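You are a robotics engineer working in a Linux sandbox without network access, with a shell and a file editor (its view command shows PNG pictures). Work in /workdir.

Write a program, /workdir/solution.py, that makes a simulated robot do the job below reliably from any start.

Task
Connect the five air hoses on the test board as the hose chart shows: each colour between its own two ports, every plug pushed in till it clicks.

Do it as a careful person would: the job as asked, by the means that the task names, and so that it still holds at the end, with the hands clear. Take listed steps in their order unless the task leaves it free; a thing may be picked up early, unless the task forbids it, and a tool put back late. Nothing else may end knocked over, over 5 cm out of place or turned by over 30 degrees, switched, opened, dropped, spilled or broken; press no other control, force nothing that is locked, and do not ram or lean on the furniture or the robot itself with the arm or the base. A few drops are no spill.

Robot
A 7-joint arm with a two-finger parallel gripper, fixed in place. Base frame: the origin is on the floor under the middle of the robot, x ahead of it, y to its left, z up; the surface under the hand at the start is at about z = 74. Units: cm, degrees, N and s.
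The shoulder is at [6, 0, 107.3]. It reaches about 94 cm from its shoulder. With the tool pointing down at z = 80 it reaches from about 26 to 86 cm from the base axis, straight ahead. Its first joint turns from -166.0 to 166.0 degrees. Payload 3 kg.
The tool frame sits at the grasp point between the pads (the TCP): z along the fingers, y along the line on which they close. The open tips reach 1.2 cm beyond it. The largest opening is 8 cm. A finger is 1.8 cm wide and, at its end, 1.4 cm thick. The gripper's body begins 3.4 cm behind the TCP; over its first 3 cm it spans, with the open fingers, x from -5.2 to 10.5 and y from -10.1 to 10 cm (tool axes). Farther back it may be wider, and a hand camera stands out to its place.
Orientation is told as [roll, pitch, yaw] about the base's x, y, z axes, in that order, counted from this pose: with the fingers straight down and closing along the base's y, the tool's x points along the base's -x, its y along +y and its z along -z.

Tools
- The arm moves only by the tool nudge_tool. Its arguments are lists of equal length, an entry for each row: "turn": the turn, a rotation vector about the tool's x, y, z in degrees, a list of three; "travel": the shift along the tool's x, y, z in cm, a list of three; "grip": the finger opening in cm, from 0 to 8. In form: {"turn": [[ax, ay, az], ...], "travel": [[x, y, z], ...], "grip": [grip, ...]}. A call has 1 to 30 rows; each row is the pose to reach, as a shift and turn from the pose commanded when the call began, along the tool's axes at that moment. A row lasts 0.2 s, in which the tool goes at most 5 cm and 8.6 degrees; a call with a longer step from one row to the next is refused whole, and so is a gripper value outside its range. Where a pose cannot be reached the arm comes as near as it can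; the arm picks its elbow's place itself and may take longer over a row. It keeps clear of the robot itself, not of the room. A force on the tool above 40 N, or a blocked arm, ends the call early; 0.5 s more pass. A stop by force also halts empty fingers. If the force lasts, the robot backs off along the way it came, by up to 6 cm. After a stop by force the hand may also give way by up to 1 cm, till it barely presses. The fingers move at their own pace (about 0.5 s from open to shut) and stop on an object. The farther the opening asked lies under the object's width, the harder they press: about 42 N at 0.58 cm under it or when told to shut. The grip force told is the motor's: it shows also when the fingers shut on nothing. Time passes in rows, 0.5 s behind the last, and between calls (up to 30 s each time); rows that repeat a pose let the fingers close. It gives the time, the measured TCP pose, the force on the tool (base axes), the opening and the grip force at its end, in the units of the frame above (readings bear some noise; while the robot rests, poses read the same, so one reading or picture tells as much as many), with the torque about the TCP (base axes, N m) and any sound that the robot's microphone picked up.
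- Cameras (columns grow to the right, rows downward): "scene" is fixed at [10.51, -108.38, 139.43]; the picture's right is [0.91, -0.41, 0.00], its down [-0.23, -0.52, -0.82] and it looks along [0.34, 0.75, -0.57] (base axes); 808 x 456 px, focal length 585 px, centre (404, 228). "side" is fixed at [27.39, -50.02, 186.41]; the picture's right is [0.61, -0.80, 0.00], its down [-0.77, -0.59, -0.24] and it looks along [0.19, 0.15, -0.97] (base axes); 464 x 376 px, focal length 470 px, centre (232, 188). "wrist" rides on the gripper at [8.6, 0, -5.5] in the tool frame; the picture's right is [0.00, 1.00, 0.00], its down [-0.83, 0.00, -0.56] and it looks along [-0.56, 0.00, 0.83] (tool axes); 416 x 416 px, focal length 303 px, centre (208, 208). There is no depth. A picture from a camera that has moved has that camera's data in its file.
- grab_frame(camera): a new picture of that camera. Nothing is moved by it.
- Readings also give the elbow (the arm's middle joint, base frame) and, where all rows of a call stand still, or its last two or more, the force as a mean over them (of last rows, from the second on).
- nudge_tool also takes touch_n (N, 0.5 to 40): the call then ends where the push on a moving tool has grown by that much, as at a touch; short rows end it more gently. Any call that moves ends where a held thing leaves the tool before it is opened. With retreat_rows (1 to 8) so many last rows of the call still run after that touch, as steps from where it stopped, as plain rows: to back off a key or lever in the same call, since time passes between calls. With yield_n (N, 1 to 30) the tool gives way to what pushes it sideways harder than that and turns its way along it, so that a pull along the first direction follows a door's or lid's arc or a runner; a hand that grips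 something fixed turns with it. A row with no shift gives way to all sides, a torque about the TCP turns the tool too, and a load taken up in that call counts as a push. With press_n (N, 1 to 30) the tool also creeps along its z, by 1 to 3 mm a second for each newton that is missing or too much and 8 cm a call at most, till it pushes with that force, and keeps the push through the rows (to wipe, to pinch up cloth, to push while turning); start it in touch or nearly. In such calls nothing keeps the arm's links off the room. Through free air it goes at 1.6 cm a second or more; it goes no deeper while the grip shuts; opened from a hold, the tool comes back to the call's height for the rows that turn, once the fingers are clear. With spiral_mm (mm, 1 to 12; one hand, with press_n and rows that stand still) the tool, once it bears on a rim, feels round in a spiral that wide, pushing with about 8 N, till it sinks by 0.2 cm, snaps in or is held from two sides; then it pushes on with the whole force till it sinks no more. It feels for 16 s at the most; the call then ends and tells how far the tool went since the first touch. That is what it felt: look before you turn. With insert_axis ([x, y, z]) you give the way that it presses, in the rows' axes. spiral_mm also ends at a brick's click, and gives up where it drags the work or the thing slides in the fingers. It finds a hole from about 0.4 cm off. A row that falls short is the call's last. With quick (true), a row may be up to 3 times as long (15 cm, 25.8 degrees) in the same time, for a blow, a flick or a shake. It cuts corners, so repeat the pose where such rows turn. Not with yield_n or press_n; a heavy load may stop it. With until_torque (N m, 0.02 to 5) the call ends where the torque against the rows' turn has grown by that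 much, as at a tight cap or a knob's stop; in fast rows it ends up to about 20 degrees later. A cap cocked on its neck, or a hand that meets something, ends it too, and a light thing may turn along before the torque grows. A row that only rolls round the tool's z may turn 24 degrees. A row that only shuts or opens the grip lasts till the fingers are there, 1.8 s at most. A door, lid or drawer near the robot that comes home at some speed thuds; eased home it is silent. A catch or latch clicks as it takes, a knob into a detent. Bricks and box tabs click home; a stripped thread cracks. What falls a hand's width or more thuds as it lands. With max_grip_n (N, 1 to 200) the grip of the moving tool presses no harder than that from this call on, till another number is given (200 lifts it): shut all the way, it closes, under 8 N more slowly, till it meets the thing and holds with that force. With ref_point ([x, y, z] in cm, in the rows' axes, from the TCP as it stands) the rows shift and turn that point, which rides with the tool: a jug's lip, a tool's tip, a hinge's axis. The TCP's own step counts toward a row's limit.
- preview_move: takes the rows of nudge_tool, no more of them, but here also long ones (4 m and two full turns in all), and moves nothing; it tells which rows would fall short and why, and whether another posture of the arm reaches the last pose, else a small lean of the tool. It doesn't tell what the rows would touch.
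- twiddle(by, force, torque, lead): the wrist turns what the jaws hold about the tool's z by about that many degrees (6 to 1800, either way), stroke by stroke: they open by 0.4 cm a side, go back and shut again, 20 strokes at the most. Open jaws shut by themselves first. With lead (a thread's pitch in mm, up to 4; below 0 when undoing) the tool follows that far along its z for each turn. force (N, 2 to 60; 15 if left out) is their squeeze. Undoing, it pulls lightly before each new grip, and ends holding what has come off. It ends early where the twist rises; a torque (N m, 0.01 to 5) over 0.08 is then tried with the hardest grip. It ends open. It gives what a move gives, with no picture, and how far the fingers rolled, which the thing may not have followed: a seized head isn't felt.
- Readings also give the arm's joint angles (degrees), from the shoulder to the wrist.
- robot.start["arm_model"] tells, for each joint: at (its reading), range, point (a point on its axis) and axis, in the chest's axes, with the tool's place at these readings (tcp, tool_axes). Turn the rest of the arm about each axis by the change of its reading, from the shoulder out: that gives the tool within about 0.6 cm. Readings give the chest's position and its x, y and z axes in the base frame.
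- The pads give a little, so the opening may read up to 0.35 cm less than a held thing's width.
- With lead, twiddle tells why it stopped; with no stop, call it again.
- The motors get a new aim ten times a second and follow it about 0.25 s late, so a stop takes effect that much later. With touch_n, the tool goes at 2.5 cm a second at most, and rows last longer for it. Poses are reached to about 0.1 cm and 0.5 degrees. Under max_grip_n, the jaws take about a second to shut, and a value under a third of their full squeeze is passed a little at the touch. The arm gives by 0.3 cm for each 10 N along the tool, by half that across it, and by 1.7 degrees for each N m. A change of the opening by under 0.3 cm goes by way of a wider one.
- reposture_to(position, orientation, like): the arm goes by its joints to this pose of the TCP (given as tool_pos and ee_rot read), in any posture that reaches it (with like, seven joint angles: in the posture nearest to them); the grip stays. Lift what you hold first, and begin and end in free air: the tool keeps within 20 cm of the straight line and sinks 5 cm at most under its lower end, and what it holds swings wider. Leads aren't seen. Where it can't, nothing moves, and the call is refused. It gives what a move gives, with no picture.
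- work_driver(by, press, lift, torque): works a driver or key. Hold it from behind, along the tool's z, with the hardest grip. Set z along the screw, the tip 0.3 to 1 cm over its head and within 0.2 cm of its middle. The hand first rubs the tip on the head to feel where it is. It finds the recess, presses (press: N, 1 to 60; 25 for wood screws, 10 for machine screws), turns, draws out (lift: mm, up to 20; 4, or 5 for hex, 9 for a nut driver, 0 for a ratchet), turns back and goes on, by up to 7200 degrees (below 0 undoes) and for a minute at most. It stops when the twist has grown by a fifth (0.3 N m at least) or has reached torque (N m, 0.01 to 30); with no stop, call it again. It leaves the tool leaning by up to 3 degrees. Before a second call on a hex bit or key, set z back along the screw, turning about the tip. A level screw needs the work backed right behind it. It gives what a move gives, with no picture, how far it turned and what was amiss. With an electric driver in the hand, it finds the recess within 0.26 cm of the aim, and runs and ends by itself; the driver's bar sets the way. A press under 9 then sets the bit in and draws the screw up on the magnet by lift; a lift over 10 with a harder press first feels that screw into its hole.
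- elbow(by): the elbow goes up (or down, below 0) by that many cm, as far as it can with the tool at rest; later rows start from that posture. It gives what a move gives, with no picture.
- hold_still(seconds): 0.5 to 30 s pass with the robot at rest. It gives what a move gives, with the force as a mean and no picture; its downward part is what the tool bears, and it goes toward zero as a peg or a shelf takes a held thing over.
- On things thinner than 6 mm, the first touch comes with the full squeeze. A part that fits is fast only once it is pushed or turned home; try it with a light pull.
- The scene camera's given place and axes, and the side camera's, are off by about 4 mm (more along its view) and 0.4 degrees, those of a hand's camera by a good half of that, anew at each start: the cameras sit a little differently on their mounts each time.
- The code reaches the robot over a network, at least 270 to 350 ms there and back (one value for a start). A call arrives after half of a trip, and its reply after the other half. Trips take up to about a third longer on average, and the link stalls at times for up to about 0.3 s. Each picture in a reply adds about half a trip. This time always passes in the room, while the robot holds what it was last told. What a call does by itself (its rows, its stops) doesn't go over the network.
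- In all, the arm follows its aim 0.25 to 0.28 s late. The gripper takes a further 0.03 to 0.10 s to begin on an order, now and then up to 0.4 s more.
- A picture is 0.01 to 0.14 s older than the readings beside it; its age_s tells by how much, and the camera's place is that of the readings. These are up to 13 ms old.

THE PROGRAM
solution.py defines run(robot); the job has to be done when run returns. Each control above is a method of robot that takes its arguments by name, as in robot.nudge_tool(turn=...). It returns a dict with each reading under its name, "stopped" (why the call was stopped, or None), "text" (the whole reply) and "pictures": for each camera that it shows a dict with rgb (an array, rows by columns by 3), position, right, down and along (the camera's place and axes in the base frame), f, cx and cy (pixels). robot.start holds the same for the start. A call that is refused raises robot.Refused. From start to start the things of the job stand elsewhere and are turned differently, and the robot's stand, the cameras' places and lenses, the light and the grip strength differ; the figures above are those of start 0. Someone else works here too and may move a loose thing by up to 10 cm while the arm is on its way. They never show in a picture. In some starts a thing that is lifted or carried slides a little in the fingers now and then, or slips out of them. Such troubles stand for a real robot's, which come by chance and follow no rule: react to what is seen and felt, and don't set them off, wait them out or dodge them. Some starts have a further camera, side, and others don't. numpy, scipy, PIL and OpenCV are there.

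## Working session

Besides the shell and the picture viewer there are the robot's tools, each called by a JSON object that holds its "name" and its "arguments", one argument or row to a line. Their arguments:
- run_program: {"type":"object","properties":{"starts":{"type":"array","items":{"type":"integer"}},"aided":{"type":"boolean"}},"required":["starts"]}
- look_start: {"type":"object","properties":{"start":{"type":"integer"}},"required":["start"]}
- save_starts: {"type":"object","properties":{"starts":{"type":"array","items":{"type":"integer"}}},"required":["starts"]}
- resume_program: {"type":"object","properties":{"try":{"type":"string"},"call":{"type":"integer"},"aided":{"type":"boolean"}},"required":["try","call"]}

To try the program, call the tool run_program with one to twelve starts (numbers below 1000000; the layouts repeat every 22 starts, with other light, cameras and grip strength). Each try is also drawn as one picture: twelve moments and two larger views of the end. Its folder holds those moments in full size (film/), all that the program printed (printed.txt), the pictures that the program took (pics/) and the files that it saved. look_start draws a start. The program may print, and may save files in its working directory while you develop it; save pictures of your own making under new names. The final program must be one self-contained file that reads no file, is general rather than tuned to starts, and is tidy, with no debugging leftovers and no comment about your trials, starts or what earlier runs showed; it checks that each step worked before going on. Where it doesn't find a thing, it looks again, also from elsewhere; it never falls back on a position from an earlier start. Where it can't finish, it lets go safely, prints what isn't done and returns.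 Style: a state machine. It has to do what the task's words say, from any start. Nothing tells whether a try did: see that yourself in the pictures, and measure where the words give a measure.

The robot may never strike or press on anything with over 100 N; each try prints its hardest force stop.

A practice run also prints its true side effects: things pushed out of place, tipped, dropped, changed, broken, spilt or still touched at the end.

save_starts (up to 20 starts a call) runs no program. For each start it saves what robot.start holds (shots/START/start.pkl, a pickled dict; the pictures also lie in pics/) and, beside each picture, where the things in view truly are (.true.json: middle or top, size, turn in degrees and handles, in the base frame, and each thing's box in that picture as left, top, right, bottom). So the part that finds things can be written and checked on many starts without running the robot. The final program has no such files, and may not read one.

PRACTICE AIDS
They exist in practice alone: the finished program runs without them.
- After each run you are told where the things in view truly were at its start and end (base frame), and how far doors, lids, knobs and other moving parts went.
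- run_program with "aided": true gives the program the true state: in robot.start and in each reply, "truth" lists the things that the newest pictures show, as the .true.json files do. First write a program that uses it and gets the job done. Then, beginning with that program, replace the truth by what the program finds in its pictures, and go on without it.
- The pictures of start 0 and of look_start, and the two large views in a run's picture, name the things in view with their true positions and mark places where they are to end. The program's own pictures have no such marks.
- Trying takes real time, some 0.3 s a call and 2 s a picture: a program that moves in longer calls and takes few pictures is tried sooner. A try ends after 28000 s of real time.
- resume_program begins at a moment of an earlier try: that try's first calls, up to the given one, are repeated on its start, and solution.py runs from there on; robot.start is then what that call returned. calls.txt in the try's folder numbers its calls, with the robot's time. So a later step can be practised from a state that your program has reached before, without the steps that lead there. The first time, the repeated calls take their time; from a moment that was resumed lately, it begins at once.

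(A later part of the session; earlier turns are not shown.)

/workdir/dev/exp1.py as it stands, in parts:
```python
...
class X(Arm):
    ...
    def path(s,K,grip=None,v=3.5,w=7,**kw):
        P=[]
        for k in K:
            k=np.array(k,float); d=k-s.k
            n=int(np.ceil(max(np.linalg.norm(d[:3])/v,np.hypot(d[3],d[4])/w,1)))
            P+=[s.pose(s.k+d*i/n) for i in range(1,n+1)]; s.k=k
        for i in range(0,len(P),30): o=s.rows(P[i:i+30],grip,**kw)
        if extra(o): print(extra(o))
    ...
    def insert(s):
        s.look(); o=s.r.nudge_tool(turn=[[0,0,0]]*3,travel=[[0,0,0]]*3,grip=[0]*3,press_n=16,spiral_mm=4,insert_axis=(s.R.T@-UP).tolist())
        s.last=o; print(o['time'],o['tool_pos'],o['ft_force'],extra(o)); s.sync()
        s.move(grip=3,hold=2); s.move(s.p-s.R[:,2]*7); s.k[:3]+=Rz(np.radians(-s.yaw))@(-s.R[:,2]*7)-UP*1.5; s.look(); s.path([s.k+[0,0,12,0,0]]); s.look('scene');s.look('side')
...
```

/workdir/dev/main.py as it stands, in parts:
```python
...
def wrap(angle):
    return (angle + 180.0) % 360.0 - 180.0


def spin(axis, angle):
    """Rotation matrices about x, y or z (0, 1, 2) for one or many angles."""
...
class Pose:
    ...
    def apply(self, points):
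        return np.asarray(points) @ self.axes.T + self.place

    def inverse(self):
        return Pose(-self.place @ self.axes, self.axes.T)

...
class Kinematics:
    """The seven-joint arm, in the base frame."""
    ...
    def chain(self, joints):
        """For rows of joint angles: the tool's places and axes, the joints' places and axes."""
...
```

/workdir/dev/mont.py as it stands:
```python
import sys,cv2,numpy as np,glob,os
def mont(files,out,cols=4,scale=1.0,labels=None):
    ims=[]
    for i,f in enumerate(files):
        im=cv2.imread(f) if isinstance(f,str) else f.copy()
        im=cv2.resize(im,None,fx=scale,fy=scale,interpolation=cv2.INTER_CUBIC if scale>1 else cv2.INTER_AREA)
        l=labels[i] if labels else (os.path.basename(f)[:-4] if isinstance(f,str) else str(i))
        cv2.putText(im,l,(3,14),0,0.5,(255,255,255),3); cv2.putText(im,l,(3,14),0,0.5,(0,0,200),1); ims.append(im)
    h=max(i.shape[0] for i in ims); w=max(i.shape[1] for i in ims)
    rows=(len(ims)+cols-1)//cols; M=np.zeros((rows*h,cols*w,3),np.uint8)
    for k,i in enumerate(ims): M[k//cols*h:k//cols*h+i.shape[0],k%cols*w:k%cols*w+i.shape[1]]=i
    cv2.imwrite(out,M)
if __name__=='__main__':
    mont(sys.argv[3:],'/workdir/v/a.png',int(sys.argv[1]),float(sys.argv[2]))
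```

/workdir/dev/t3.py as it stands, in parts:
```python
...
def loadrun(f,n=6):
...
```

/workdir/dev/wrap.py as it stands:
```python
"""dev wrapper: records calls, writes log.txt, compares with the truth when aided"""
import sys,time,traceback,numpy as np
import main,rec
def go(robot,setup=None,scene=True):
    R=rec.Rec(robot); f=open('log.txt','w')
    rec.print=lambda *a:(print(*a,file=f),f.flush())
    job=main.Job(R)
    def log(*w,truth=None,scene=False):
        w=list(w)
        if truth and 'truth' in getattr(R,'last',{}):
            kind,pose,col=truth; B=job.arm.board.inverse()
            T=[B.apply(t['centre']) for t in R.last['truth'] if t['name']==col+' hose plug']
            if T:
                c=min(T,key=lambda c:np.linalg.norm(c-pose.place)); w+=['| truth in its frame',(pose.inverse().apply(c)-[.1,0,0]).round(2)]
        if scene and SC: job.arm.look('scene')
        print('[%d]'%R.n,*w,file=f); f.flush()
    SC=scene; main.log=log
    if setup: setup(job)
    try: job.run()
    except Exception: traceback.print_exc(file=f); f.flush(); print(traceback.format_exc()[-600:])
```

```bash
cd /workdir; cut -c1-260 runs/014_start0/log.txt | head -150
```

```text
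[0] == find_board 0.0 None
[2]   posture [-31.   7. -15. 101.  -3. 105. -17.] [-32.5   6.8 -13.5 100.9  -2.9 105.3 -16.9] 4.4
[14]   calibration 42 [0.59 1.52 0.02] [-0.12  0.12 -0.26]
[14]   loose ['b [19.  39.5  0.7] 91 -1 0.97', 'b [19.   5.   0.7] -89 3 0.95', 'b [ 15.9 -39.1   0.7] -89 1 0.94', 'b [14.5 -4.7  0.6] 92 1 0.93', 'g [27.  40.9  0.7] 85 0 0.97', 'g [24.8  6.4  0.6] -94 1 0.96', 'y [12.7 41.5  0.7] 92 -1 0.97', 'y [13.   6.9 
[14] == next_step 22.5 None
[14] == find_plug 22.5 LIFT P
[14]   plans [(np.float64(-13.4), 'blue plug at [19.  39.5  0.7]', np.float64(2.0)), (np.float64(-0.4), 'blue plug at [ 15.9 -39.1   0.7]', np.float64(1.0))] of 4
[15]   posture [  5. -18. -14. 137.  46.  77.  63.] [  2.8 -17.9 -11.4 136.6  46.9  77.5  62.6] 30.7
[15] == inspect 30.7 LIFT P
[19]   close [18.92 39.49  0.67] 92.0 3.2 0.97 | truth in its frame [ 0.1   0.   -0.08]
[19]   grasp 2.0 0 [-0.45  0.    0.96] 3.2
[19] == take 36.0 LIFT P
[21]   down 0.09 [ 0.4  0.2 -0.4]
[23]   held [0.   0.02 0.04] 0.1 -0.8 0.02 0.96 1.36 | truth in its frame [ 0.   -0.04  0.1 ]
[23] == carry 42.9 LIFT P
[25]   posture [   4.  -16.  -12.  114.    7.  113. -112.] [   6.1  -16.3  -14.   113.9    6.7  112.4 -111.4] 55.6
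[25]   trail [ 7.9 33.9  5.2]
[26] == push 61.5 LIFT P
[27]   held [0.03 0.03 0.12] 0.3 -0.2 -1.04 0.93 1.36 | truth in its frame [ 0.07 -0.    0.08]
  [29 nudge_tool t=69.2] ['the tool went since the first touch: [-0.02, -0.06, -0.63]', 'heard: snap', 'stopped in row 3: it sank and bears again, or is held from two sides; the commanded pose is now the measured one']
[29]   pushed [-0.09  0.01  1.24] True [-1.1  0.6  5.8] 69.2
[29] == let_go 69.2 LIFT P
[33]   stands [-0.01 -0.02  1.17] 0.95 | truth in its frame [-0.08  0.   -0.08]
[35]   out
[35] == next_step 77.2 LIFT P
[35] == find_plug 77.2 AIR 2
[39]   loose ['b [ 3.4 35.1  0.8] 44 6 0.93', 'g [27.  40.9  0.7] 85 -1 0.97', 'g [24.8  6.4  0.7] -94 1 0.96', 'y [12.6 41.5  0.6] 92 -1 0.96', 'y [12.9  6.9  0.6] -88 0 0.96'] 4
[39]   plans [] of 1
[39] SETBACK no blue plug within reach
[39] == recover 83.7 AIR 2
[41] == next_step 90.0 AIR 2
[41] == find_plug 90.0 AIR 2
[45]   loose ['b [ 3.4 35.   1. ] 44 7 0.93', 'g [27.  40.9  0.7] 85 0 0.97', 'g [24.8  6.4  0.7] -94 0 0.96', 'y [12.6 41.5  0.6] 92 -1 0.97', 'y [12.9  6.9  0.6] -88 0 0.96'] 4
[45]   plans [] of 1
[45] SETBACK no blue plug within reach
[45] == recover 94.3 AIR 2
[47] == next_step 100.8 AIR 2
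[47] == find_plug 100.8 LIFT UP
[53]   loose ['b [ 15.9 -39.1   0.7] -89 0 0.95', 'b [14.5 -4.6  0.6] 92 1 0.94', 'b [ 3.5 35.   1.4] 45 10 0.92', 'g [27.  40.9  0.7] 85 0 0.97', 'g [24.8  6.4  0.6] -95 0 0.96', 'y [12.6 41.5  0.7] 92 -1 0.97', 'y [13.   6.9  0.7] -89 1 0.94', 'r [19.9 -7.7 
[53]   plans [(np.float64(-10.3), 'green plug at [27.  40.9  0.7]', np.float64(2.0))] of 2
[54]   posture [ 10.  -8. -14. 127.  51.  70.  68.] [  8.5  -7.9 -12.4 127.   51.   70.2  68. ] 116.7
[54] == inspect 116.7 LIFT UP
[58]   close [27.   40.87  0.66] 85.3 6.3 0.97 | truth in its frame [ 0.03 -0.   -0.07]
[58]   grasp 1.0 0 [-0.45  0.    0.96] 3.2
[58] == take 121.8 LIFT UP
[60]   down 0.05 [-0.   1.1 -0.8]
[62]   held [0.02 0.07 0.29] -0.1 -0.3 -0.12 0.97 1.37 | truth in its frame [ 0.02 -0.01 -0.03]
[62] == carry 128.5 LIFT UP
[64]   posture [-17.  12. -54.  89.   1.  80.  38.] [-17.7  12.  -53.1  89.5   0.4  79.6  38.3] 137.6
[64]   trail [ -9.1 -35.4   5.6]
[65] == push 143.6 LIFT UP
[66]   held [0.   0.04 0.17] 0.5 -1.7 -0.43 0.84 1.37 | truth in its frame [0.09 0.   0.03]
  [68 nudge_tool t=151.9] ['the tool went since the first touch: [0.05, 0.29, -0.7]', 'stopped in row 3: it sank and bears again, or is held from two sides; the commanded pose is now the measured one']
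[68]   pushed [0.03 0.27 1.59] False [-1.1 -0.5  7. ] 151.9
  [69 nudge_tool t=154.4] ['heard: snap']
[69]   again [0.02 0.25 1.24] True [-2.2  0.4 17. ] 154.4
[69] == let_go 154.4 LIFT UP
[73]   stands [-0.04  0.02  1.2 ] 0.94 | truth in its frame [-0.05  0.06 -0.05]
[75]   out
[75] == next_step 163.0 LIFT UP
[75] == find_plug 163.0 LIFT A
[79]   loose ['b [ 15.9 -39.2   0.6] -88 0 0.96', 'g [ -5.8 -36.1   0.9] -82 15 0.96', 'r [ 19.7 -42.2   1. ] -90 2 0.95'] 6
[79]   plans [(np.float64(-10.8), 'green plug at [ -5.8 -36.1   0.9]', np.float64(0.0))] of 1
[80]   posture [ -82.   14.   20.  105.  -33.   30. -137.] [ -78.1   13.9   16.3  105.3  -31.1   30.2 -138.2] 178.6
[80] == inspect 178.6 LIFT A
[84]   close [ -5.73 -36.08   0.93] -81.8 18.8 0.98 | truth in its frame [ 0.01 -0.07  0.09]
[84]   grasp 0.0 0 [-0.45  0.    0.75] 3.2
[84] == take 183.7 LIFT A
[86]   down 0.12 [-0.2 -0.3  0.3]
[88]   held [-0.05  0.04  0.02] 0.1 -2.4 -0.02 0.95 1.37 | truth in its frame [-0.06 -0.01 -0.02]
[88] == carry 190.8 LIFT A
[89] == push 198.1 LIFT A
[90]   held [-0.05  0.04 -0.01] 0.3 -1.3 -0.29 0.9 1.36 | truth in its frame [-0.04 -0.01 -0.03]
  [92 nudge_tool t=218.4] ['the tool went since the first touch: [-0.04, 0.04, -1.1]', 'heard: snap', 'stopped in row 3: it sank and bears again, or is held from two sides; the commanded pose is now the measured one']
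[92]   pushed [-0.02  0.01  1.16] True [-0.4 -0.2  7.5] 218.4
[92] == let_go 218.4 LIFT A
[96]   stands [0.   0.05 1.22] 0.96 | truth in its frame [-0.03 -0.07 -0.09]
[98]   out
[98] == next_step 226.4 LIFT A
[98] == find_plug 226.4 PUSH P
[99]   posture [ 25.  -4.  -3. 116. -29.  87. -52.] [ 14.3  -3.8   7.3 116.4 -28.1  86.9 -52.5] 231.7
[105]   loose ['b [ 15.9 -39.2   0.7] -90 0 0.95', 'b [14.5 -4.6  0.6] 92 1 0.94', 'b [ 3.5 35.1  1.1] 44 9 0.91', 'y [12.7 41.4  0.7] 92 -1 0.97', 'y [13.   6.9  0.6] -88 1 0.94', 'r [19.9 -7.7  0.6] 88 2 0.96', 'r [ 19.8 -42.2   0.8] -91 0 0.96'] 0
[105]   plans [(np.float64(15.9), 'blue plug at [ 3.5 35.1  1.1]', np.float64(6.4))] of 3
[106]   posture [-59. -46.  33. 152.  67.  83.  88.] [-55.9 -44.7  30.2 151.7  65.7  80.5  88.9] 249.4
[106] == inspect 249.4 PUSH P
[110]   close [ 3.38 35.01  1.19] 45.5 24.9 0.96 | truth in its frame [-0.01  0.1  -0.19]
[110]   grasp 3.4 12 [-0.45  0.    0.96] 3.2
[110] == take 254.6 PUSH P
[112]   down 0.09 [-0.2  0.5  1.3]
[114]   held [-0.04  0.05  0.06] 1.8 -3.1 -1.5 0.94 1.21 | truth in its frame [-0.04  0.01 -0.13]
[114] == carry 261.8 PUSH P
  [115 nudge_tool t=267.2] ['heard: thud', 'stopped in row 20: the held thing left the tool; the commanded pose is now the measured one']
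[115] SETBACK the arm stopped short: stopped in row 20: the held thing left the tool; the commanded pose is now the measured one
[115] == recover 267.2 PUSH P
[117] == next_step 271.1 PUSH P
[117] == find_plug 271.1 PUSH P
[118]   posture [ 25.  -4.  -3. 116. -29.  87. -52.] [ 19.1  -3.6   2.7 116.3 -28.5  87.1 -52.4] 275.9
[124]   loose ['b [ 15.9 -39.1   0.7] -89 0 0.96', 'b [13.7 31.2  0.8] 35 4 0.95', 'b [14.5 -4.6  0.6] 92 1 0.95', 'g [-5.7  6.1  3.8] -6 78 0.82', 'y [12.6 41.4  0.7] 91 -1 0.97', 'y [13.   6.9  0.7] -89 1 0.94', 'r [19.9 -7.7  0.7] 89 2 0.96', 'r [ 19.8 -42.
[124]   plans [(np.float64(24.8), 'blue plug at [13.7 31.2  0.8]', np.float64(21.0))] of 3
[125]   posture [-48. -31.  29. 147.  73.  54.  83.] [-45.  -30.3  27.3 147.   71.7  52.5  83.4] 293.5
[125] == inspect 293.5 PUSH P
[129]   close [13.54 31.12  1.02] 35.8 19.1 0.95 | truth in its frame [-0.19 -0.07  0.35]
[129]   grasp 1.0 0 [-0.45  0.    0.96] 3.2
[129] == take 298.6 PUSH P
[131]   down 0.12 [0.6 0.2 1.1]
[133]   held [-0.34  0.04  0.4 ] 0.3 -0.3 -0.83 0.96 1.38 | truth in its frame [-0.33  0.   -0.03]
[133] == carry 305.9 PUSH P
  [134 nudge_tool t=311.3] ['heard: thud, thud', 'stopped in row 21: the held thing left the tool; the commanded pose is now the measured one']
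[134] SETBACK the arm stopped short: stopped in row 21: the held thing left the tool; the commanded pose is now the measured one
[134] == recover 311.3 PUSH P
[136] == next_step 315.2 PUSH P
[136] == find_plug 315.2 AIR 1
[137]   posture [ 25.  -4.  -3. 116. -29.  87. -52.] [ 21.2  -3.7   0.6 116.4 -28.5  87.  -52.1] 320.0
[143]   loose ['b [ 15.9 -39.1   0.8] -89 0 0.95', 'b [14.5 -4.7  0.6] 91 2 0.95', 'b [-3.7 38.7  0.8] 100 -2 0.92', 'g [-5.6  6.1  4.2] -8 79 0.82', 'y [12.6 41.4  0.7] 92 -1 0.97', 'y [13.   6.9  0.7] -89 2 0.94', 'r [19.9 -7.7  0.6] 88 1 0.96', 'r [ 19.8 -4
[143]   plans [(np.float64(-0.7), 'blue plug at [ 15.9 -39.1   0.8]', np.float64(1.0)), (np.float64(7.6), 'blue plug at [-3.7 38.7  0.8]', np.float64(2.0))] of 3
[144]   posture [ -36.   24.  -26.   96.  -43.   23. -112.] [ -34.1   24.6  -28.1   96.2  -41.8   22.6 -112.2] 336.0
[144] == inspect 336.0 AIR 1
[148]   close [ 15.9  -39.11   0.62] -88.2 2.7 0.97 | truth in its frame [ 0.11 -0.09 -0.04]
[148] SETBACK cannot get at the blue plug at [ 15.9 -39.1   0.6]
[148] == recover 341.2 AIR 1
[150] == next_step 348.0 AIR 1
[150] == find_plug 348.0 AIR 1
[156]   loose ['b [ 15.9 -39.1   0.7] -89 0 0.96', 'b [14.5 -4.6  0.7] 92 6 0.95', 'b [-3.7 38.7  0.7] 100 -2 0.92', 'g [-5.8  6.2  3.7] -7 78 0.80', 'y [12.6 41.4  0.7] 92 -1 0.97', 'y [13.   6.9  0.7] -89 6 0.94', 'r [ 19.8 -42.2   0.7] -91 0 0.96', 'r [19.9
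[156]   plans [(np.float64(6.3), 'blue plug at [-3.7 38.7  0.7]', np.float64(2.0))] of 3
[157]   posture [-60. -38.  39. 143.  58. 108.  43.] [-56.  -36.2  36.4 143.   57.1 105.8  44.4] 366.6
[157] == inspect 366.6 AIR 1
[161]   close [-3.72 38.51  0.93] 108.9 17.4 0.92 | truth in its frame [-0.03  0.05  0.07]
[161]   grasp 0.0 0 [-0.45  0.    0.75] 3.2
[161] == take 371.7 AIR 1
[163]   down 0.04 [ 0.5 -0.8  0.1]
[165]   held [0.02 0.02 0.19] 0.4 -3.1 -0.32 0.95 1.31 | truth in its frame [0.03 0.03 0.31]
[165] == carry 379.0 AIR 1
  [166 nudge_tool t=385.1] ['heard: pop']
  REFUSED reposture_to it found no way there; nothing moved
  REFUSED reposture_to it found no way there; nothing moved
  REFUSED reposture_to it found no way there; nothing moved
  REFUSED reposture_to it found no way there; nothing moved
[172]   posture by the middle [  12.   14.   -4.   81.   -2.  134. -142.] 393.9
[172]   trail [16.2 42.5  4.8]
[173] == push 399.7 AIR 1
[174]   held [0.28 0.05 0.31] -1.1 -4.7 -1.91 0.92 1.24 | truth in its frame [ 0.31 -0.02  0.38]
  [176 nudge_tool t=408.2] ['the tool went since the first touch: [0.5, -0.08, -1.04]', 'stopped in row 3: it sank and bears again, or is held from two sides; the commanded pose is now the measured one']
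[176]   pushed [ 0.58 -0.08  1.36] False [-0.9  0.1  7. ] 408.2
[177]   again [ 0.61 -0.09  1.32] False [-4.4  1.2 19.4] 410.6
[177] == let_go 410.6 AIR 1
[181]   stands [0.01 0.04 1.49] -0.87 | truth in its frame [ 2.14 -1.35  2.6 ]
[183]   out
[183] == next_step 419.3 AIR 1
[183] == find_plug 419.3 PUSH A
[189]   loose ['b [ 15.9 -39.1   0.7] -89 0 0.96', 'b [14.5 -4.7  0.6] 91 0 0.94', 'b [ 6.6 44.3  0.8] 31 5 0.94', 'b [ 7.6 17.2  4.1] 2 -1 0.92', 'g [-6.6  6.2  1.7] -4 -3 0.69', 'y [12.6 41.4  0.7] 92 -1 0.97', 'y [13.   6.9  0.6] -89 0 0.94', 'r [ 19.8 -42.
```

View /workdir/runs/014_start0/film.png

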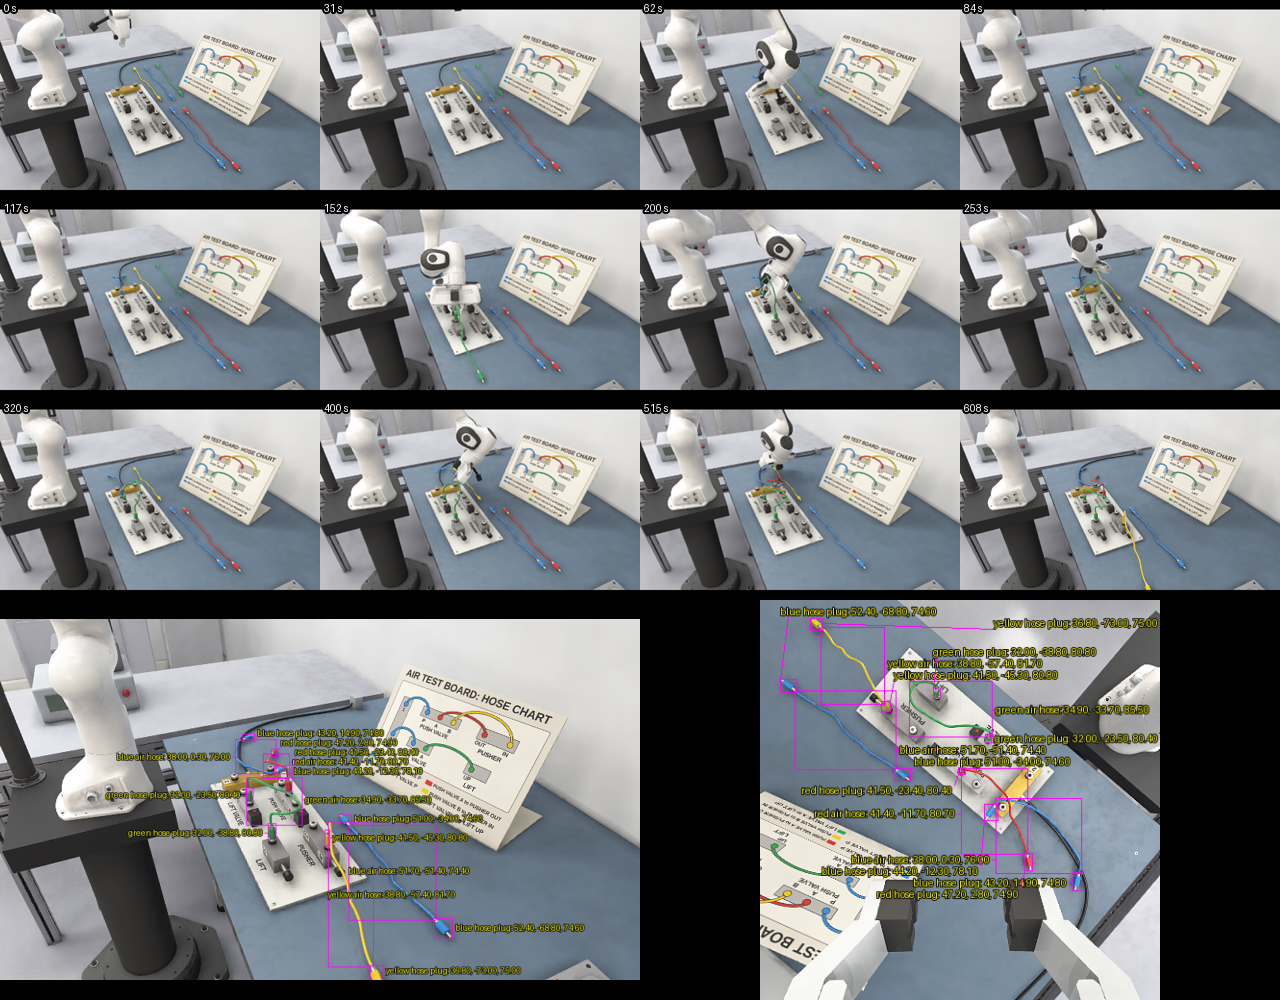

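```bash
cd /workdir && cut -c1-230 runs/014_start0/log.txt | sed -n '150,400p' | grep -v "== \(next\|take\|let\|push\|insp\|rec\)" | head -60; ls runs/014_start0/pics | tr '\n' ' '
```

```text
[189]   loose ['b [ 15.9 -39.1   0.7] -89 0 0.96', 'b [14.5 -4.7  0.6] 91 0 0.94', 'b [ 6.6 44.3  0.8] 31 5 0.94', 'b [ 7.6 17.2  4.1] 2 -1 0.92', 'g [-6.6  6.2  1.7] -4 -3 0.69', 'y [12.6 41.4  0.7] 92 -1 0.97', 'y [13.   6.9  0.
[189]   plans [(np.float64(-14.0), 'red plug at [19.9 -7.7  0.7]', np.float64(1.0))] of 2
[190]   posture [-55.  32.   2.  69.  31. 118.  43.] [-53.2  32.1  -0.7  69.   32.  118.3  42.4] 438.8
[194]   close [19.89 -7.77  0.91] 88.9 8.2 0.97 | truth in its frame [ 0.1   0.08 -0.31]
[194]   grasp 0.0 0 [-0.45  0.    0.75] 3.2
[196]   down 0.04 [ 0.  -0.2 -0.5]
[198]   held [0.03 0.06 0.09] 0.0 -1.6 -0.1 0.96 1.36 | truth in its frame [ 0.06 -0.02 -0.18]
[198] == carry 450.7 PUSH A
[200]   posture [   4.    7.  -15.   88.    3.  121. -127.] [   2.4    7.2  -13.7   87.9    3.1  120.4 -126.5] 464.4
[200]   trail [18.3 28.9  5.2]
[202]   held [0.02 0.02 0.04] 0.5 1.2 -0.38 0.89 1.36 | truth in its frame [ 0.02 -0.02 -0.24]
  [204 nudge_tool t=477.1] ['the tool went since the first touch: [-0.13, -0.05, -0.64]', 'stopped in row 3: it sank and bears again, or is held from two sides; the commanded pose is now the measured one']
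[204]   pushed [-0.07 -0.03  1.61] False [-1.1  0.8  6.8] 477.1
  [205 nudge_tool t=479.5] ['heard: snap']
[205]   again [ 0.01 -0.15  1.23] True [-1.6  1.  17.2] 479.5
[209]   stands [ 0.01 -0.    1.24] 0.92 | truth in its frame [-0.01  0.09 -0.1 ]
[211]   out
[211] == find_plug 488.0 PUSHER IN
[217]   loose ['b [ 15.9 -39.1   0.7] -89 0 0.95', 'b [ 6.6 44.3  0.8] 30 4 0.94', 'b [14.5 -4.7  0.6] 91 2 0.94', 'b [ 7.6 17.2  4.2] 5 2 0.91', 'g [-6.8  6.2  1.4] -2 -3 0.71', 'y [12.6 41.4  0.7] 92 -1 0.97', 'y [13.   6.9  0.7
[217]   plans [(np.float64(-12.9), 'yellow plug at [12.6 41.4  0.7]', np.float64(2.0))] of 2
[218]   posture [-16.  -5.  11. 123.  51.  78.  63.] [ -7.6  -4.9   2.3 123.3  50.5  77.4  63.4] 507.0
[222]   close [12.58 41.43  0.61] 91.7 4.7 0.96 | truth in its frame [ 0.06  0.07 -0.01]
[222]   grasp 7.0 0 [-0.45  0.    0.96] 3.2
[224]   down 0.08 [-0.5  0.4  0.5]
[226]   held [0.01 0.03 0.1 ] 0.0 0.6 -0.06 0.96 1.36 | truth in its frame [0.05 0.04 0.07]
[226] == carry 518.8 PUSHER IN
  [227 nudge_tool t=524.8] ['heard: thud']
[228]   posture [-30.  36. -47.  59.   9.  87.  43.] [-30.2  35.6 -45.9  59.8   8.   86.2  43.2] 528.1
[228]   trail [  0.4 -41.8   5.6]
[230]   held [0.01 0.06 0.12] 1.0 2.5 -0.58 0.92 1.35 | truth in its frame [-0.01 -0.04 -0.02]
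  [232 nudge_tool t=554.8] ['the tool went since the first touch: [-0.06, -0.18, -0.55]']
[232]   pushed [-0.17 -0.24  1.3 ] False [-0.5 -0.1  7. ] 554.8
  [233 nudge_tool t=557.2] ['heard: snap']
[233]   again [-0.11 -0.12  1.1 ] True [ 1.3 -3.5 18.4] 557.2
[237]   stands [-0.02  0.03  1.22] 0.88 | truth in its frame [-0.03 -0.15 -0.06]
[239]   out
[239] == find_plug 566.0 PUSHER OUT
[240]   posture [ 114.   37. -114.  127.    1.   79.  -77.] [ 113.7   37.9 -113.5  126.4    1.2   79.5  -77.7] 571.2
[244]   loose ['b [14.5 -4.6  0.7] 92 1 0.93', 'b [ 6.6 44.3  0.7] 28 0 0.93', 'b [ 7.7 17.3  4.5] 2 -1 0.92', 'r [10.7 32.2  0.9] 53 6 0.96'] 1
[244]   plans [] of 1
[244] SETBACK no red plug within reach
[246] == find_plug 582.0 PUSHER OUT
[250]   loose ['b [ 6.6 44.3  0.8] 27 -1 0.94', 'b [14.5 -4.5  0.8] 92 2 0.94', 'b [ 7.7 17.3  4.6] 2 -1 0.92', 'r [10.7 32.2  1. ] 53 5 0.96'] 1
[250]   plans [] of 1
[250] SETBACK no red plug within reach
[252] == find_plug 593.9 PUSH B
[253] SETBACK found no way for the arm
[255] == find_plug 602.3 PUSH B
[256] SETBACK found no way for the arm
[258] == finish 608.1 None
000_scene.json 000_scene.png 000_side.json 000_side.png 000_wrist.json 000_wrist.png 005_wrist.json 005_wrist.png 007_wrist.json 007_wrist.png 010_wrist.json 010_wrist.png 012_wrist.json 012_wrist.png 015_wrist.json 015_wrist.png 017_wrist.json 017_wrist.png 021_wrist.json 021_wrist.png 024_wrist.json 024_wrist.png 029_wrist.json 029_wrist.png 036_wrist.json 036_wrist.png 043_wrist.json 043_wrist.png 046_scene.json 046_scene.png 048_wrist.json 048_wrist.png 051_wrist.json 051_wrist.png 056_wrist.json 056_wrist.png 058_wrist.json 058_wrist.png 063_wrist.json 063_wrist.png 066_wrist.json 066_wrist.png 068_wrist.json 068_wrist.png 072_wrist.json 072_wrist.png 074_wrist.json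 074_wrist.png 079_wrist.json 079_wrist.png 085_wrist.json 085_wrist.png 093_wrist.json 093_wrist.png 096_scene.json 096_scene.png 098_wrist.json 098_wrist.png 100_wrist.json 100_wrist.png 104_wrist.json 104_wrist.png 106_wrist.json 106_wrist.png 111_wrist.json 111_wrist.png 113_wrist.json 113_wrist.png 121_wrist.json 121_wrist.png 123_scene.json 123_scene.png 126_wrist.json 126_wrist.png 128_wrist.json 128_wrist.png 131_wrist.json 131_wrist.png 134_wrist.json 134_wrist.png 137_wrist.json 137_wrist.png 141_wrist.json 141_wrist.png 148_wrist.json 148_wrist.png 150_wrist.json 150_wrist.png 153_wrist.json 153_wrist.png 156_wrist.json 156_wrist.png 158_wrist.json 158_wrist.png 163_wrist.json 163_wrist.png 170_wrist.json 170_wrist.png 172_wrist.json 172_wrist.png 174_wrist.json 174_wrist.png 178_wrist.json 178_wrist.png 180_wrist.json 180_wrist.png 184_wrist.json 184_wrist.png 186_wrist.json 186_wrist.png 189_wrist.json 189_wrist.png 192_wrist.json 192_wrist.png 194_wrist.json 194_wrist.png 199_wrist.json 199_wrist.png 209_wrist.json 209_wrist.png 216_wrist.json 216_wrist.png 218_scene.json 218_scene.png 220_wrist.json 220_wrist.png 222_wrist.json 222_wrist.png 224_wrist.json 224_wrist.png 227_wrist.json 227_wrist.png 230_wrist.json 230_wrist.png 234_wrist.json 234_wrist.png 239_wrist.json 239_wrist.png 246_wrist.json 246_wrist.png 248_scene.json 248_scene.png 250_wrist.json 250_wrist.png 252_wrist.json 252_wrist.png 254_wrist.json 254_wrist.png 257_wrist.json 257_wrist.png 259_wrist.json 259_wrist.png 264_wrist.json 264_wrist.png 268_wrist.json 268_wrist.png 276_wrist.json 276_wrist.png 278_scene.json 278_scene.png 281_wrist.json 281_wrist.png 283_wrist.json 283_wrist.png 287_wrist.json 287_wrist.png 289_wrist.json 289_wrist.png 
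```

```bash
cd /workdir && for s in 2 11; do echo S$s; cut -c1-200 runs/014_start$s/log.txt | grep -v "== \|posture\|loose\|out$\|stands\|held\|down\|grasp" | head -60; done
```

```text
S2
[12]   calibration 42 [-0.5   1.42  0.  ] [-0.11 -0.19  0.3 ]
[12]   plans [(np.float64(-10.8), 'blue plug at [17.6 39.3  0.7]', np.float64(2.0)), (np.float64(-14.4), 'blue plug at [  7.  -39.7   0.8]', np.float64(1.0))] of 4
[17]   close [17.63 39.27  0.89] 91.2 3.4 0.97 | truth in its frame [ 0.12  0.   -0.28]
[23]   trail [ 7.9 33.9  5.2]
[27]   pushed [ 0.12 -0.16  1.2 ] True [ 0.2 -0.2  5.6] 68.1
[37]   plans [] of 1
[37] SETBACK no blue plug within reach
[43]   plans [] of 1
[43] SETBACK no blue plug within reach
[51]   plans [(np.float64(-7.4), 'green plug at [22.  43.8  0.7]', np.float64(2.0))] of 2
[56]   close [22.04 43.81  0.91] 88.6 2.8 0.93 | truth in its frame [ 0.07  0.02 -0.31]
[62]   trail [ -9.1 -35.4   5.6]
[66]   pushed [0.01 0.15 1.34] False [0.1 0.7 6.8] 155.1
  [67 nudge_tool t=157.6] ['heard: snap']
[67]   again [0.04 0.19 1.2 ] True [-1.4  2.1 18.4] 157.6
[77]   plans [(np.float64(-16.5), 'green plug at [-12.6 -36.5   1. ]', np.float64(0.0))] of 1
[82]   close [-12.69 -36.42   1.01] -107.1 21.7 0.97 | truth in its frame [-0.01  0.01  0.02]
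[91]   pushed [-0.12  0.09  1.56] False [1.3 0.3 6.6] 210.8
  [92 nudge_tool t=213.3] ['heard: snap']
[92]   again [-0.06  0.07  1.18] True [-1.4 -0.1 16.3] 213.3
[105]   plans [(np.float64(17.0), 'blue plug at [ 2.8 36.5  0.9]', np.float64(7.0)), (np.float64(-14.5), 'blue plug at [  7.  -39.7   0.7]', np.float64(2.0))] of 3
[110]   close [  6.92 -39.66   0.86] -104.0 11.2 0.96 | truth in its frame [ 0.11  0.01 -0.22]
[116]   trail [19.  33.   5.2]
[120]   pushed [-0.13  0.28  1.75] False [-0.9  0.8  7. ] 284.1
[121]   again [-0.12  0.27  1.63] False [-3.9  1.6 18.9] 286.6
[124]   pushed [ 0.09 -0.07  1.24] True [-1.5  2.2  7.2] 293.0
[134]   plans [] of 1
[134] SETBACK no blue plug within reach
[140]   plans [] of 1
[140] SETBACK no blue plug within reach
[148]   plans [(np.float64(-6.7), 'red plug at [ 18.9 -41.    0.7]', np.float64(2.0))] of 2
[153]   close [ 18.85 -41.01   0.69] -95.5 3.3 0.97 | truth in its frame [ 0.02  0.04 -0.09]
[159]   trail [16.2 30.   5.2]
[163]   pushed [-0.    0.13  1.21] True [-0.2 -0.1  6.5] 383.5
[175]   plans [(np.float64(-15.2), 'yellow plug at [18.5 -0.1  0.7]', np.float64(1.0)), (np.float64(-13.6), 'yellow plug at [12.7 34.   0.7]', np.float64(2.0))] of 2
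[180]   close [18.5  -0.03  0.87] -81.5 7.7 0.97 | truth in its frame [ 0.03 -0.01 -0.26]
[180] SETBACK cannot get at the yellow plug at [18.5 -0.   0.9]
[188]   plans [(np.float64(-13.8), 'yellow plug at [12.7 34.   0.7]', np.float64(1.0)), (np.float64(-14.3), 'yellow plug at [18.5 -0.1  0.7]', np.float64(2.0))] of 2
 -7.710e+01] 440.5
[193]   close [18.51 -0.05  0.88] -81.0 8.1 0.97 | truth in its frame [ 0.01 -0.02 -0.27]
[193] SETBACK cannot get at the yellow plug at [18.5 -0.1  0.9]
[199]   plans [] of 1
[199] SETBACK no red plug within reach
[205]   plans [] of 1
[205] SETBACK no red plug within reach
[213]   plans [(np.float64(-14.9), 'yellow plug at [18.5 -0.   0.7]', np.float64(1.0)), (np.float64(-12.7), 'yellow plug at [12.7 34.   0.7]', np.float64(2.0))] of 2
[218]   close [18.49 -0.02  0.87] -81.5 9.4 0.97 | truth in its frame [ 0.05 -0.   -0.25]
[218] SETBACK cannot get at the yellow plug at [18.5 -0.   0.9]
[226]   plans [(np.float64(-13.9), 'yellow plug at [12.7 34.   0.8]', np.float64(1.0)), (np.float64(-14.4), 'yellow plug at [18.5 -0.   0.7]', np.float64(2.0))] of 2
[231]   close [18.47 -0.03  0.71] -81.4 8.2 0.97 | truth in its frame [ 0.02  0.02 -0.1 ]
[231] SETBACK cannot get at the yellow plug at [18.5 -0.   0.7]
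S11
[13]   calibration 39 [-0.49  0.48 -0.03] [-0.06  0.22  0.06]
[13]   plans [(np.float64(-0.8), 'blue plug at [ 15.2 -42.6   0.7]', np.float64(2.0))] of 4
[18]   close [ 15.2  -42.65   0.62] -90.7 1.3 0.97 | truth in its frame [ 0.04 -0.02  0.02]
[20] SETBACK the fingers met something on their way to the plug
[28]   plans [(np.float64(-1.1), 'blue plug at [ 15.2 -42.6   0.7]', np.float64(2.0))] of 4
[33]   close [ 15.22 -42.66   0.63] -90.4 1.6 0.97 | truth in its frame [ 0.03 -0.03  0.01]
[39]   trail [ 7.9 33.9  5.2]
[43]   pushed [-0.05  0.06  1.25] True [0.6 1.  6.4] 99.7
[53]   plans [] of 1
[53] SETBACK no blue plug within reach
[59]   plans [] of 1
[59] SETBACK no blue plug within reach
[68]   plans [(np.float64(-11.5), 'green plug at [23.4 42.2  0.7]', np.float64(2.0))] of 2
[73]   close [23.39 42.18  0.58] 91.0 2.6 0.97 | truth in its frame [ 0.03 -0.01  0.06]
[79]   trail [ -9.1 -35.4   5.6]
[83]   pushed [-0.02 -0.01  1.21] True [-0.4  0.9  5.8] 185.1
[93]   plans [(np.float64(-12.5), 'green plug at [-13.3 -35.5   1. ]', np.float64(0.0))] of 1
[98]   close [-13.28 -35.52   0.95] -107.3 17.0 0.98 | truth in its frame [-0.06 -0.01  0.09]
[107]   pushed [0.1  0.01 1.22] True [-0.2 -0.2  6.8] 236.3
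[120]   plans [(np.float64(10.8), 'blue plug at [ 5.5 32.8  1. ]', np.float64(0.0))] of 3
  [122 nudge_tool t=268.4] ["out of reach, approached as far as the arm can: row 6 (row 6: the arm would meet the robot's body; short by 3.9 cm and 0.0 degrees)"]
[122] SETBACK the arm stopped short: out of reach
[131]   plans [(np.float64(10.6), 'blue plug at [ 5.5 32.8  0.9]', np.float64(0.0))] of 3
  [133 nudge_tool t=296.1] ["out of reach, approached as far as the arm can: row 6 (row 6: the arm would meet the robot's body; short by 3.9 cm and 0.0 degrees)"]
[133] SETBACK the arm stopped short: out of reach
[142]   plans [(np.float64(10.6), 'blue plug at [ 5.5 32.8  0.9]', np.float64(0.0))] of 3
  [144 nudge_tool t=323.5] ["out of reach, approached as far as the arm can: row 6 (row 6: the arm would meet the robot's body; short by 4.0 cm and 0.0 degrees)"]
[144] SETBACK the arm stopped short: out of reach
[153]   plans [(np.float64(10.6), 'blue plug at [ 5.5 32.8  0.9]', np.float64(0.0))] of 3
  [155 nudge_tool t=351.1] ["out of reach, approached as far as the arm can: row 6 (row 6: the arm would meet the robot's body; short by 3.9 cm and 0.0 degrees)"]
[155] SETBACK the arm stopped short: out of reach
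[164]   plans [(np.float64(-11.9), 'red plug at [22.4 -9.2  0.7]', np.float64(1.0))] of 2
[169]   close [22.37 -9.15  0.75] 85.5 5.7 0.97 | truth in its frame [-0.02 -0.02 -0.11]
[175]   trail [18.3 28.9  5.2]
[179]   pushed [-0.06  0.04  1.25] True [-1.   1.   5.9] 413.8
[191]   plans [(np.float64(-4.8), 'yellow plug at [17.6 -0.5  0.7]', np.float64(12.0)), (np.float64(-4.6), 'yellow plug at [13.1 33.8  0.7]', np.float64(12.0))] of 2
[196]   close [17.64 -0.5   0.61] -82.5 2.4 0.97 | truth in its frame [-0.    0.04  0.03]
[202]   trail [  0.4 -41.8   5.6]
  [206 nudge_tool t=474.7] ['the tool went since the first touch: [0.0, 0.03, -0.79]', 'the forearm leant on something, up to 13 N', 'heard: snap', 'stopped in row 3: it sank and bears again, or is he
[206]   pushed [-0.05 -0.06  1.27] True [-1.3 -0.1  5.9] 474.7
  [207 nudge_tool t=476.3] ['the forearm leant on something, up to 11 N']
  [208 nudge_tool t=478.3] ['the forearm leant on something, up to 7 N']
[217]   plans [(np.float64(11.1), 'red plug at [10.2 31.9  0.6]', np.float64(2.0))] of 1
[222]   close [10.14 31.94  0.6 ] 50.7 1.8 0.97 | truth in its frame [-0.01  0.01  0.14]
[230]   pushed [0.45 0.23 1.59] False [-0.7 -0.2  7.5] 537.5
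  [231 nudge_tool t=540.0] ['heard: snap']
[231]   again [0.42 0.22 1.24] True [-2.8  2.5 17.9] 540.0
[238] SETBACK found no way for the arm
[241] SETBACK found no way for the arm
```

```bash
cd /workdir && python dev/mont.py 3 1.0 runs/014_start0/pics/048_wrist.png runs/014_start0/pics/051_wrist.png runs/014_start0/pics/281_wrist.png runs/014_start0/pics/098_wrist.png runs/014_start0/pics/141_wrist.png runs/014_start0/pics/283_wrist.png; cd dev; python - <<'E'
import glob,cv2
from mont import mont
F=sorted(glob.glob('/workdir/runs/014_start11/pics/*_scene.png'))[1:]
print(F)
mont([cv2.imread(f)[40:456,150:700] for f in F],'/workdir/v/b.png',3,0.8)
E
ls /workdir/runs/014_start11/film
```

```text
['/workdir/runs/014_start11/pics/064_scene.png', '/workdir/runs/014_start11/pics/112_scene.png', '/workdir/runs/014_start11/pics/139_scene.png', '/workdir/runs/014_start11/pics/220_scene.png', '/workdir/runs/014_start11/pics/249_scene.png', '/workdir/runs/014_start11/pics/276_scene.png']
00_0s.png
01_28s.png
02_54s.png
03_88s.png
04_114s.png
05_151s.png
06_194s.png
07_245s.png
08_310s.png
09_410s.png
10_483s.png
11_564s.png
```

View /workdir/v/a.png

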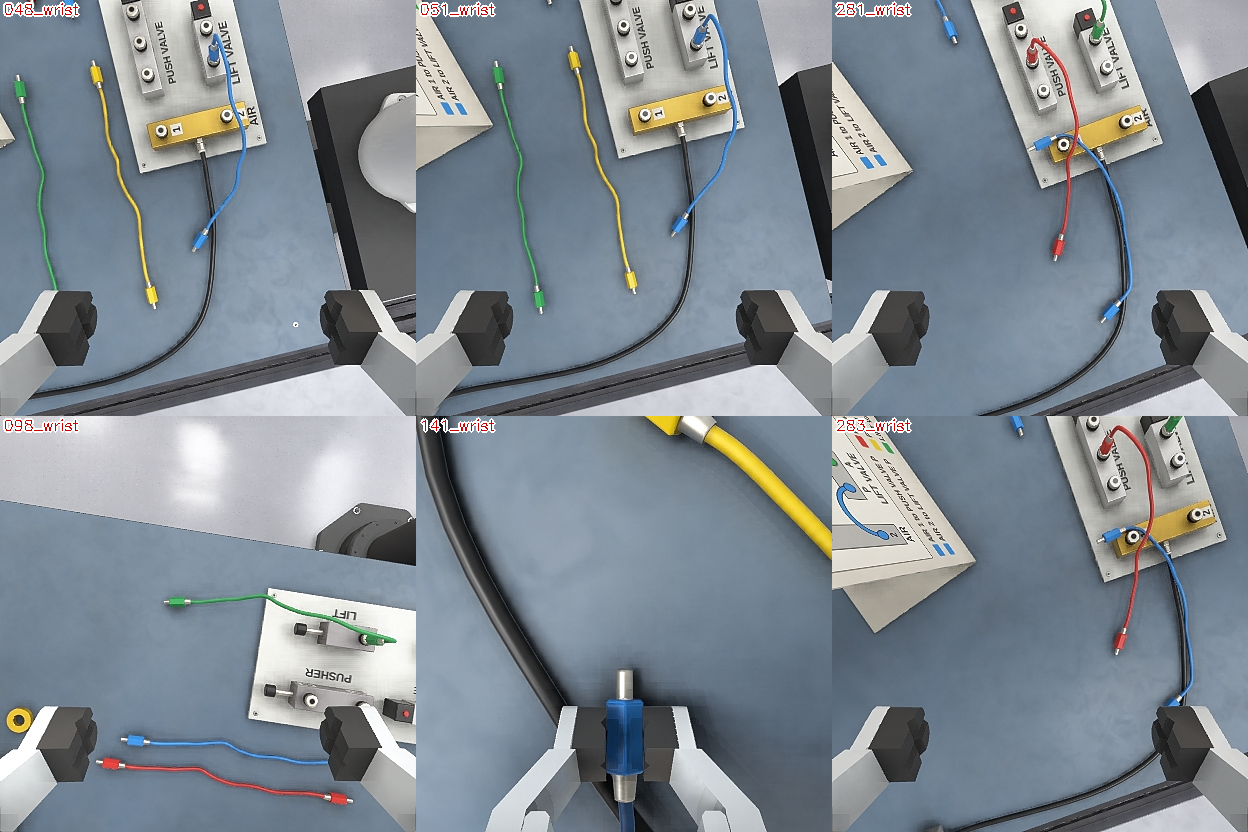

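View /workdir/v/b.png

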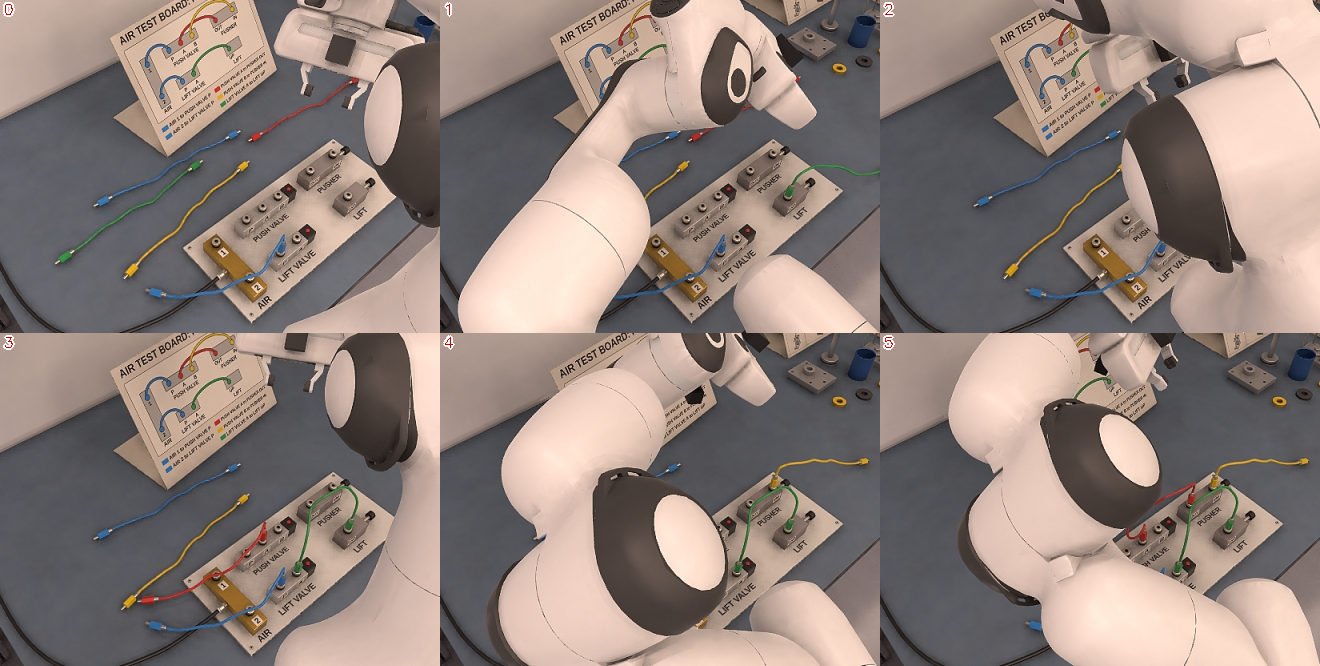

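```bash
cd /workdir
cat > solution.py <<'E'
import sys; sys.path.insert(0,'/workdir/dev')
import wrap,main
def run(robot):
    def setup(job): job.next_step=lambda:None
    wrap.go(robot,setup)
E
cd dev; python - <<'E'
from t3 import *
np.set_printoptions(suppress=True,precision=1,linewidth=160)
L,R,V,board,m,info=loadrun('/workdir/runs/014_start11/rec.pkl'); K=Kinematics(L[0][2]); B=board.inverse()
print(K.limits.tolist(),B.apply(K.shoulder))
for o in R[:6]:
    for t in o['truth']:
        if 'chart' in t['name']: C=B.apply(t['centre']+np.array([[-21,-9.65,0],[21,-9.65,0],[21,9.65,0],[-21,9.65,0]])@spin(2,t['yaw']).T)
print(C)
for n in (121,122,204,206,207,208):
    o=L[n][2]; q=np.array(o['joint angles']); t,a,p,d=K.chain(q[None]); print(n,L[n][0],q,'tool',B.apply(t[0]),'elbow',B.apply(p[0,3]),'wrist',B.apply(p[0,4]),'j7',B.apply(p[0,6]))
print(L[206][2]['text'][:1500])
E
```

```text
[[-164.0, 164.0], [-99.0, 99.0], [-164.0, 164.0], [6.0, 174.0], [-164.0, 164.0], [-33.0, 179.0], [-209.0, 119.0]] [-30.5  24.5  33.3]
[[ 30.9  10.7  13.3]
 [ 36.8 -30.9  13.3]
 [ 55.9 -28.2  13.3]
 [ 50.   13.3  13.3]]
121 reposture_to [  48.8  -72.5  -53.2  162.4  -55.6   44.  -171.7] tool [ 7.9 26.2 38.1] elbow [-44.4  -1.4  47.5] wrist [-8.9 15.5 48.4] j7 [-3.7 19.8 54. ]
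122 nudge_tool [  50.1  -21.7  -73.1  173.2  -45.3  -15.7 -188.6] tool [ 8.  26.  20.2] elbow [-30.5  12.2  63.6] wrist [-10.2  17.6  30.4] j7 [-3.7 19.6 36. ]Traceback (most recent call last):
  File "<stdin>", line 10, in <module>
KeyError: 'joint angles'
```

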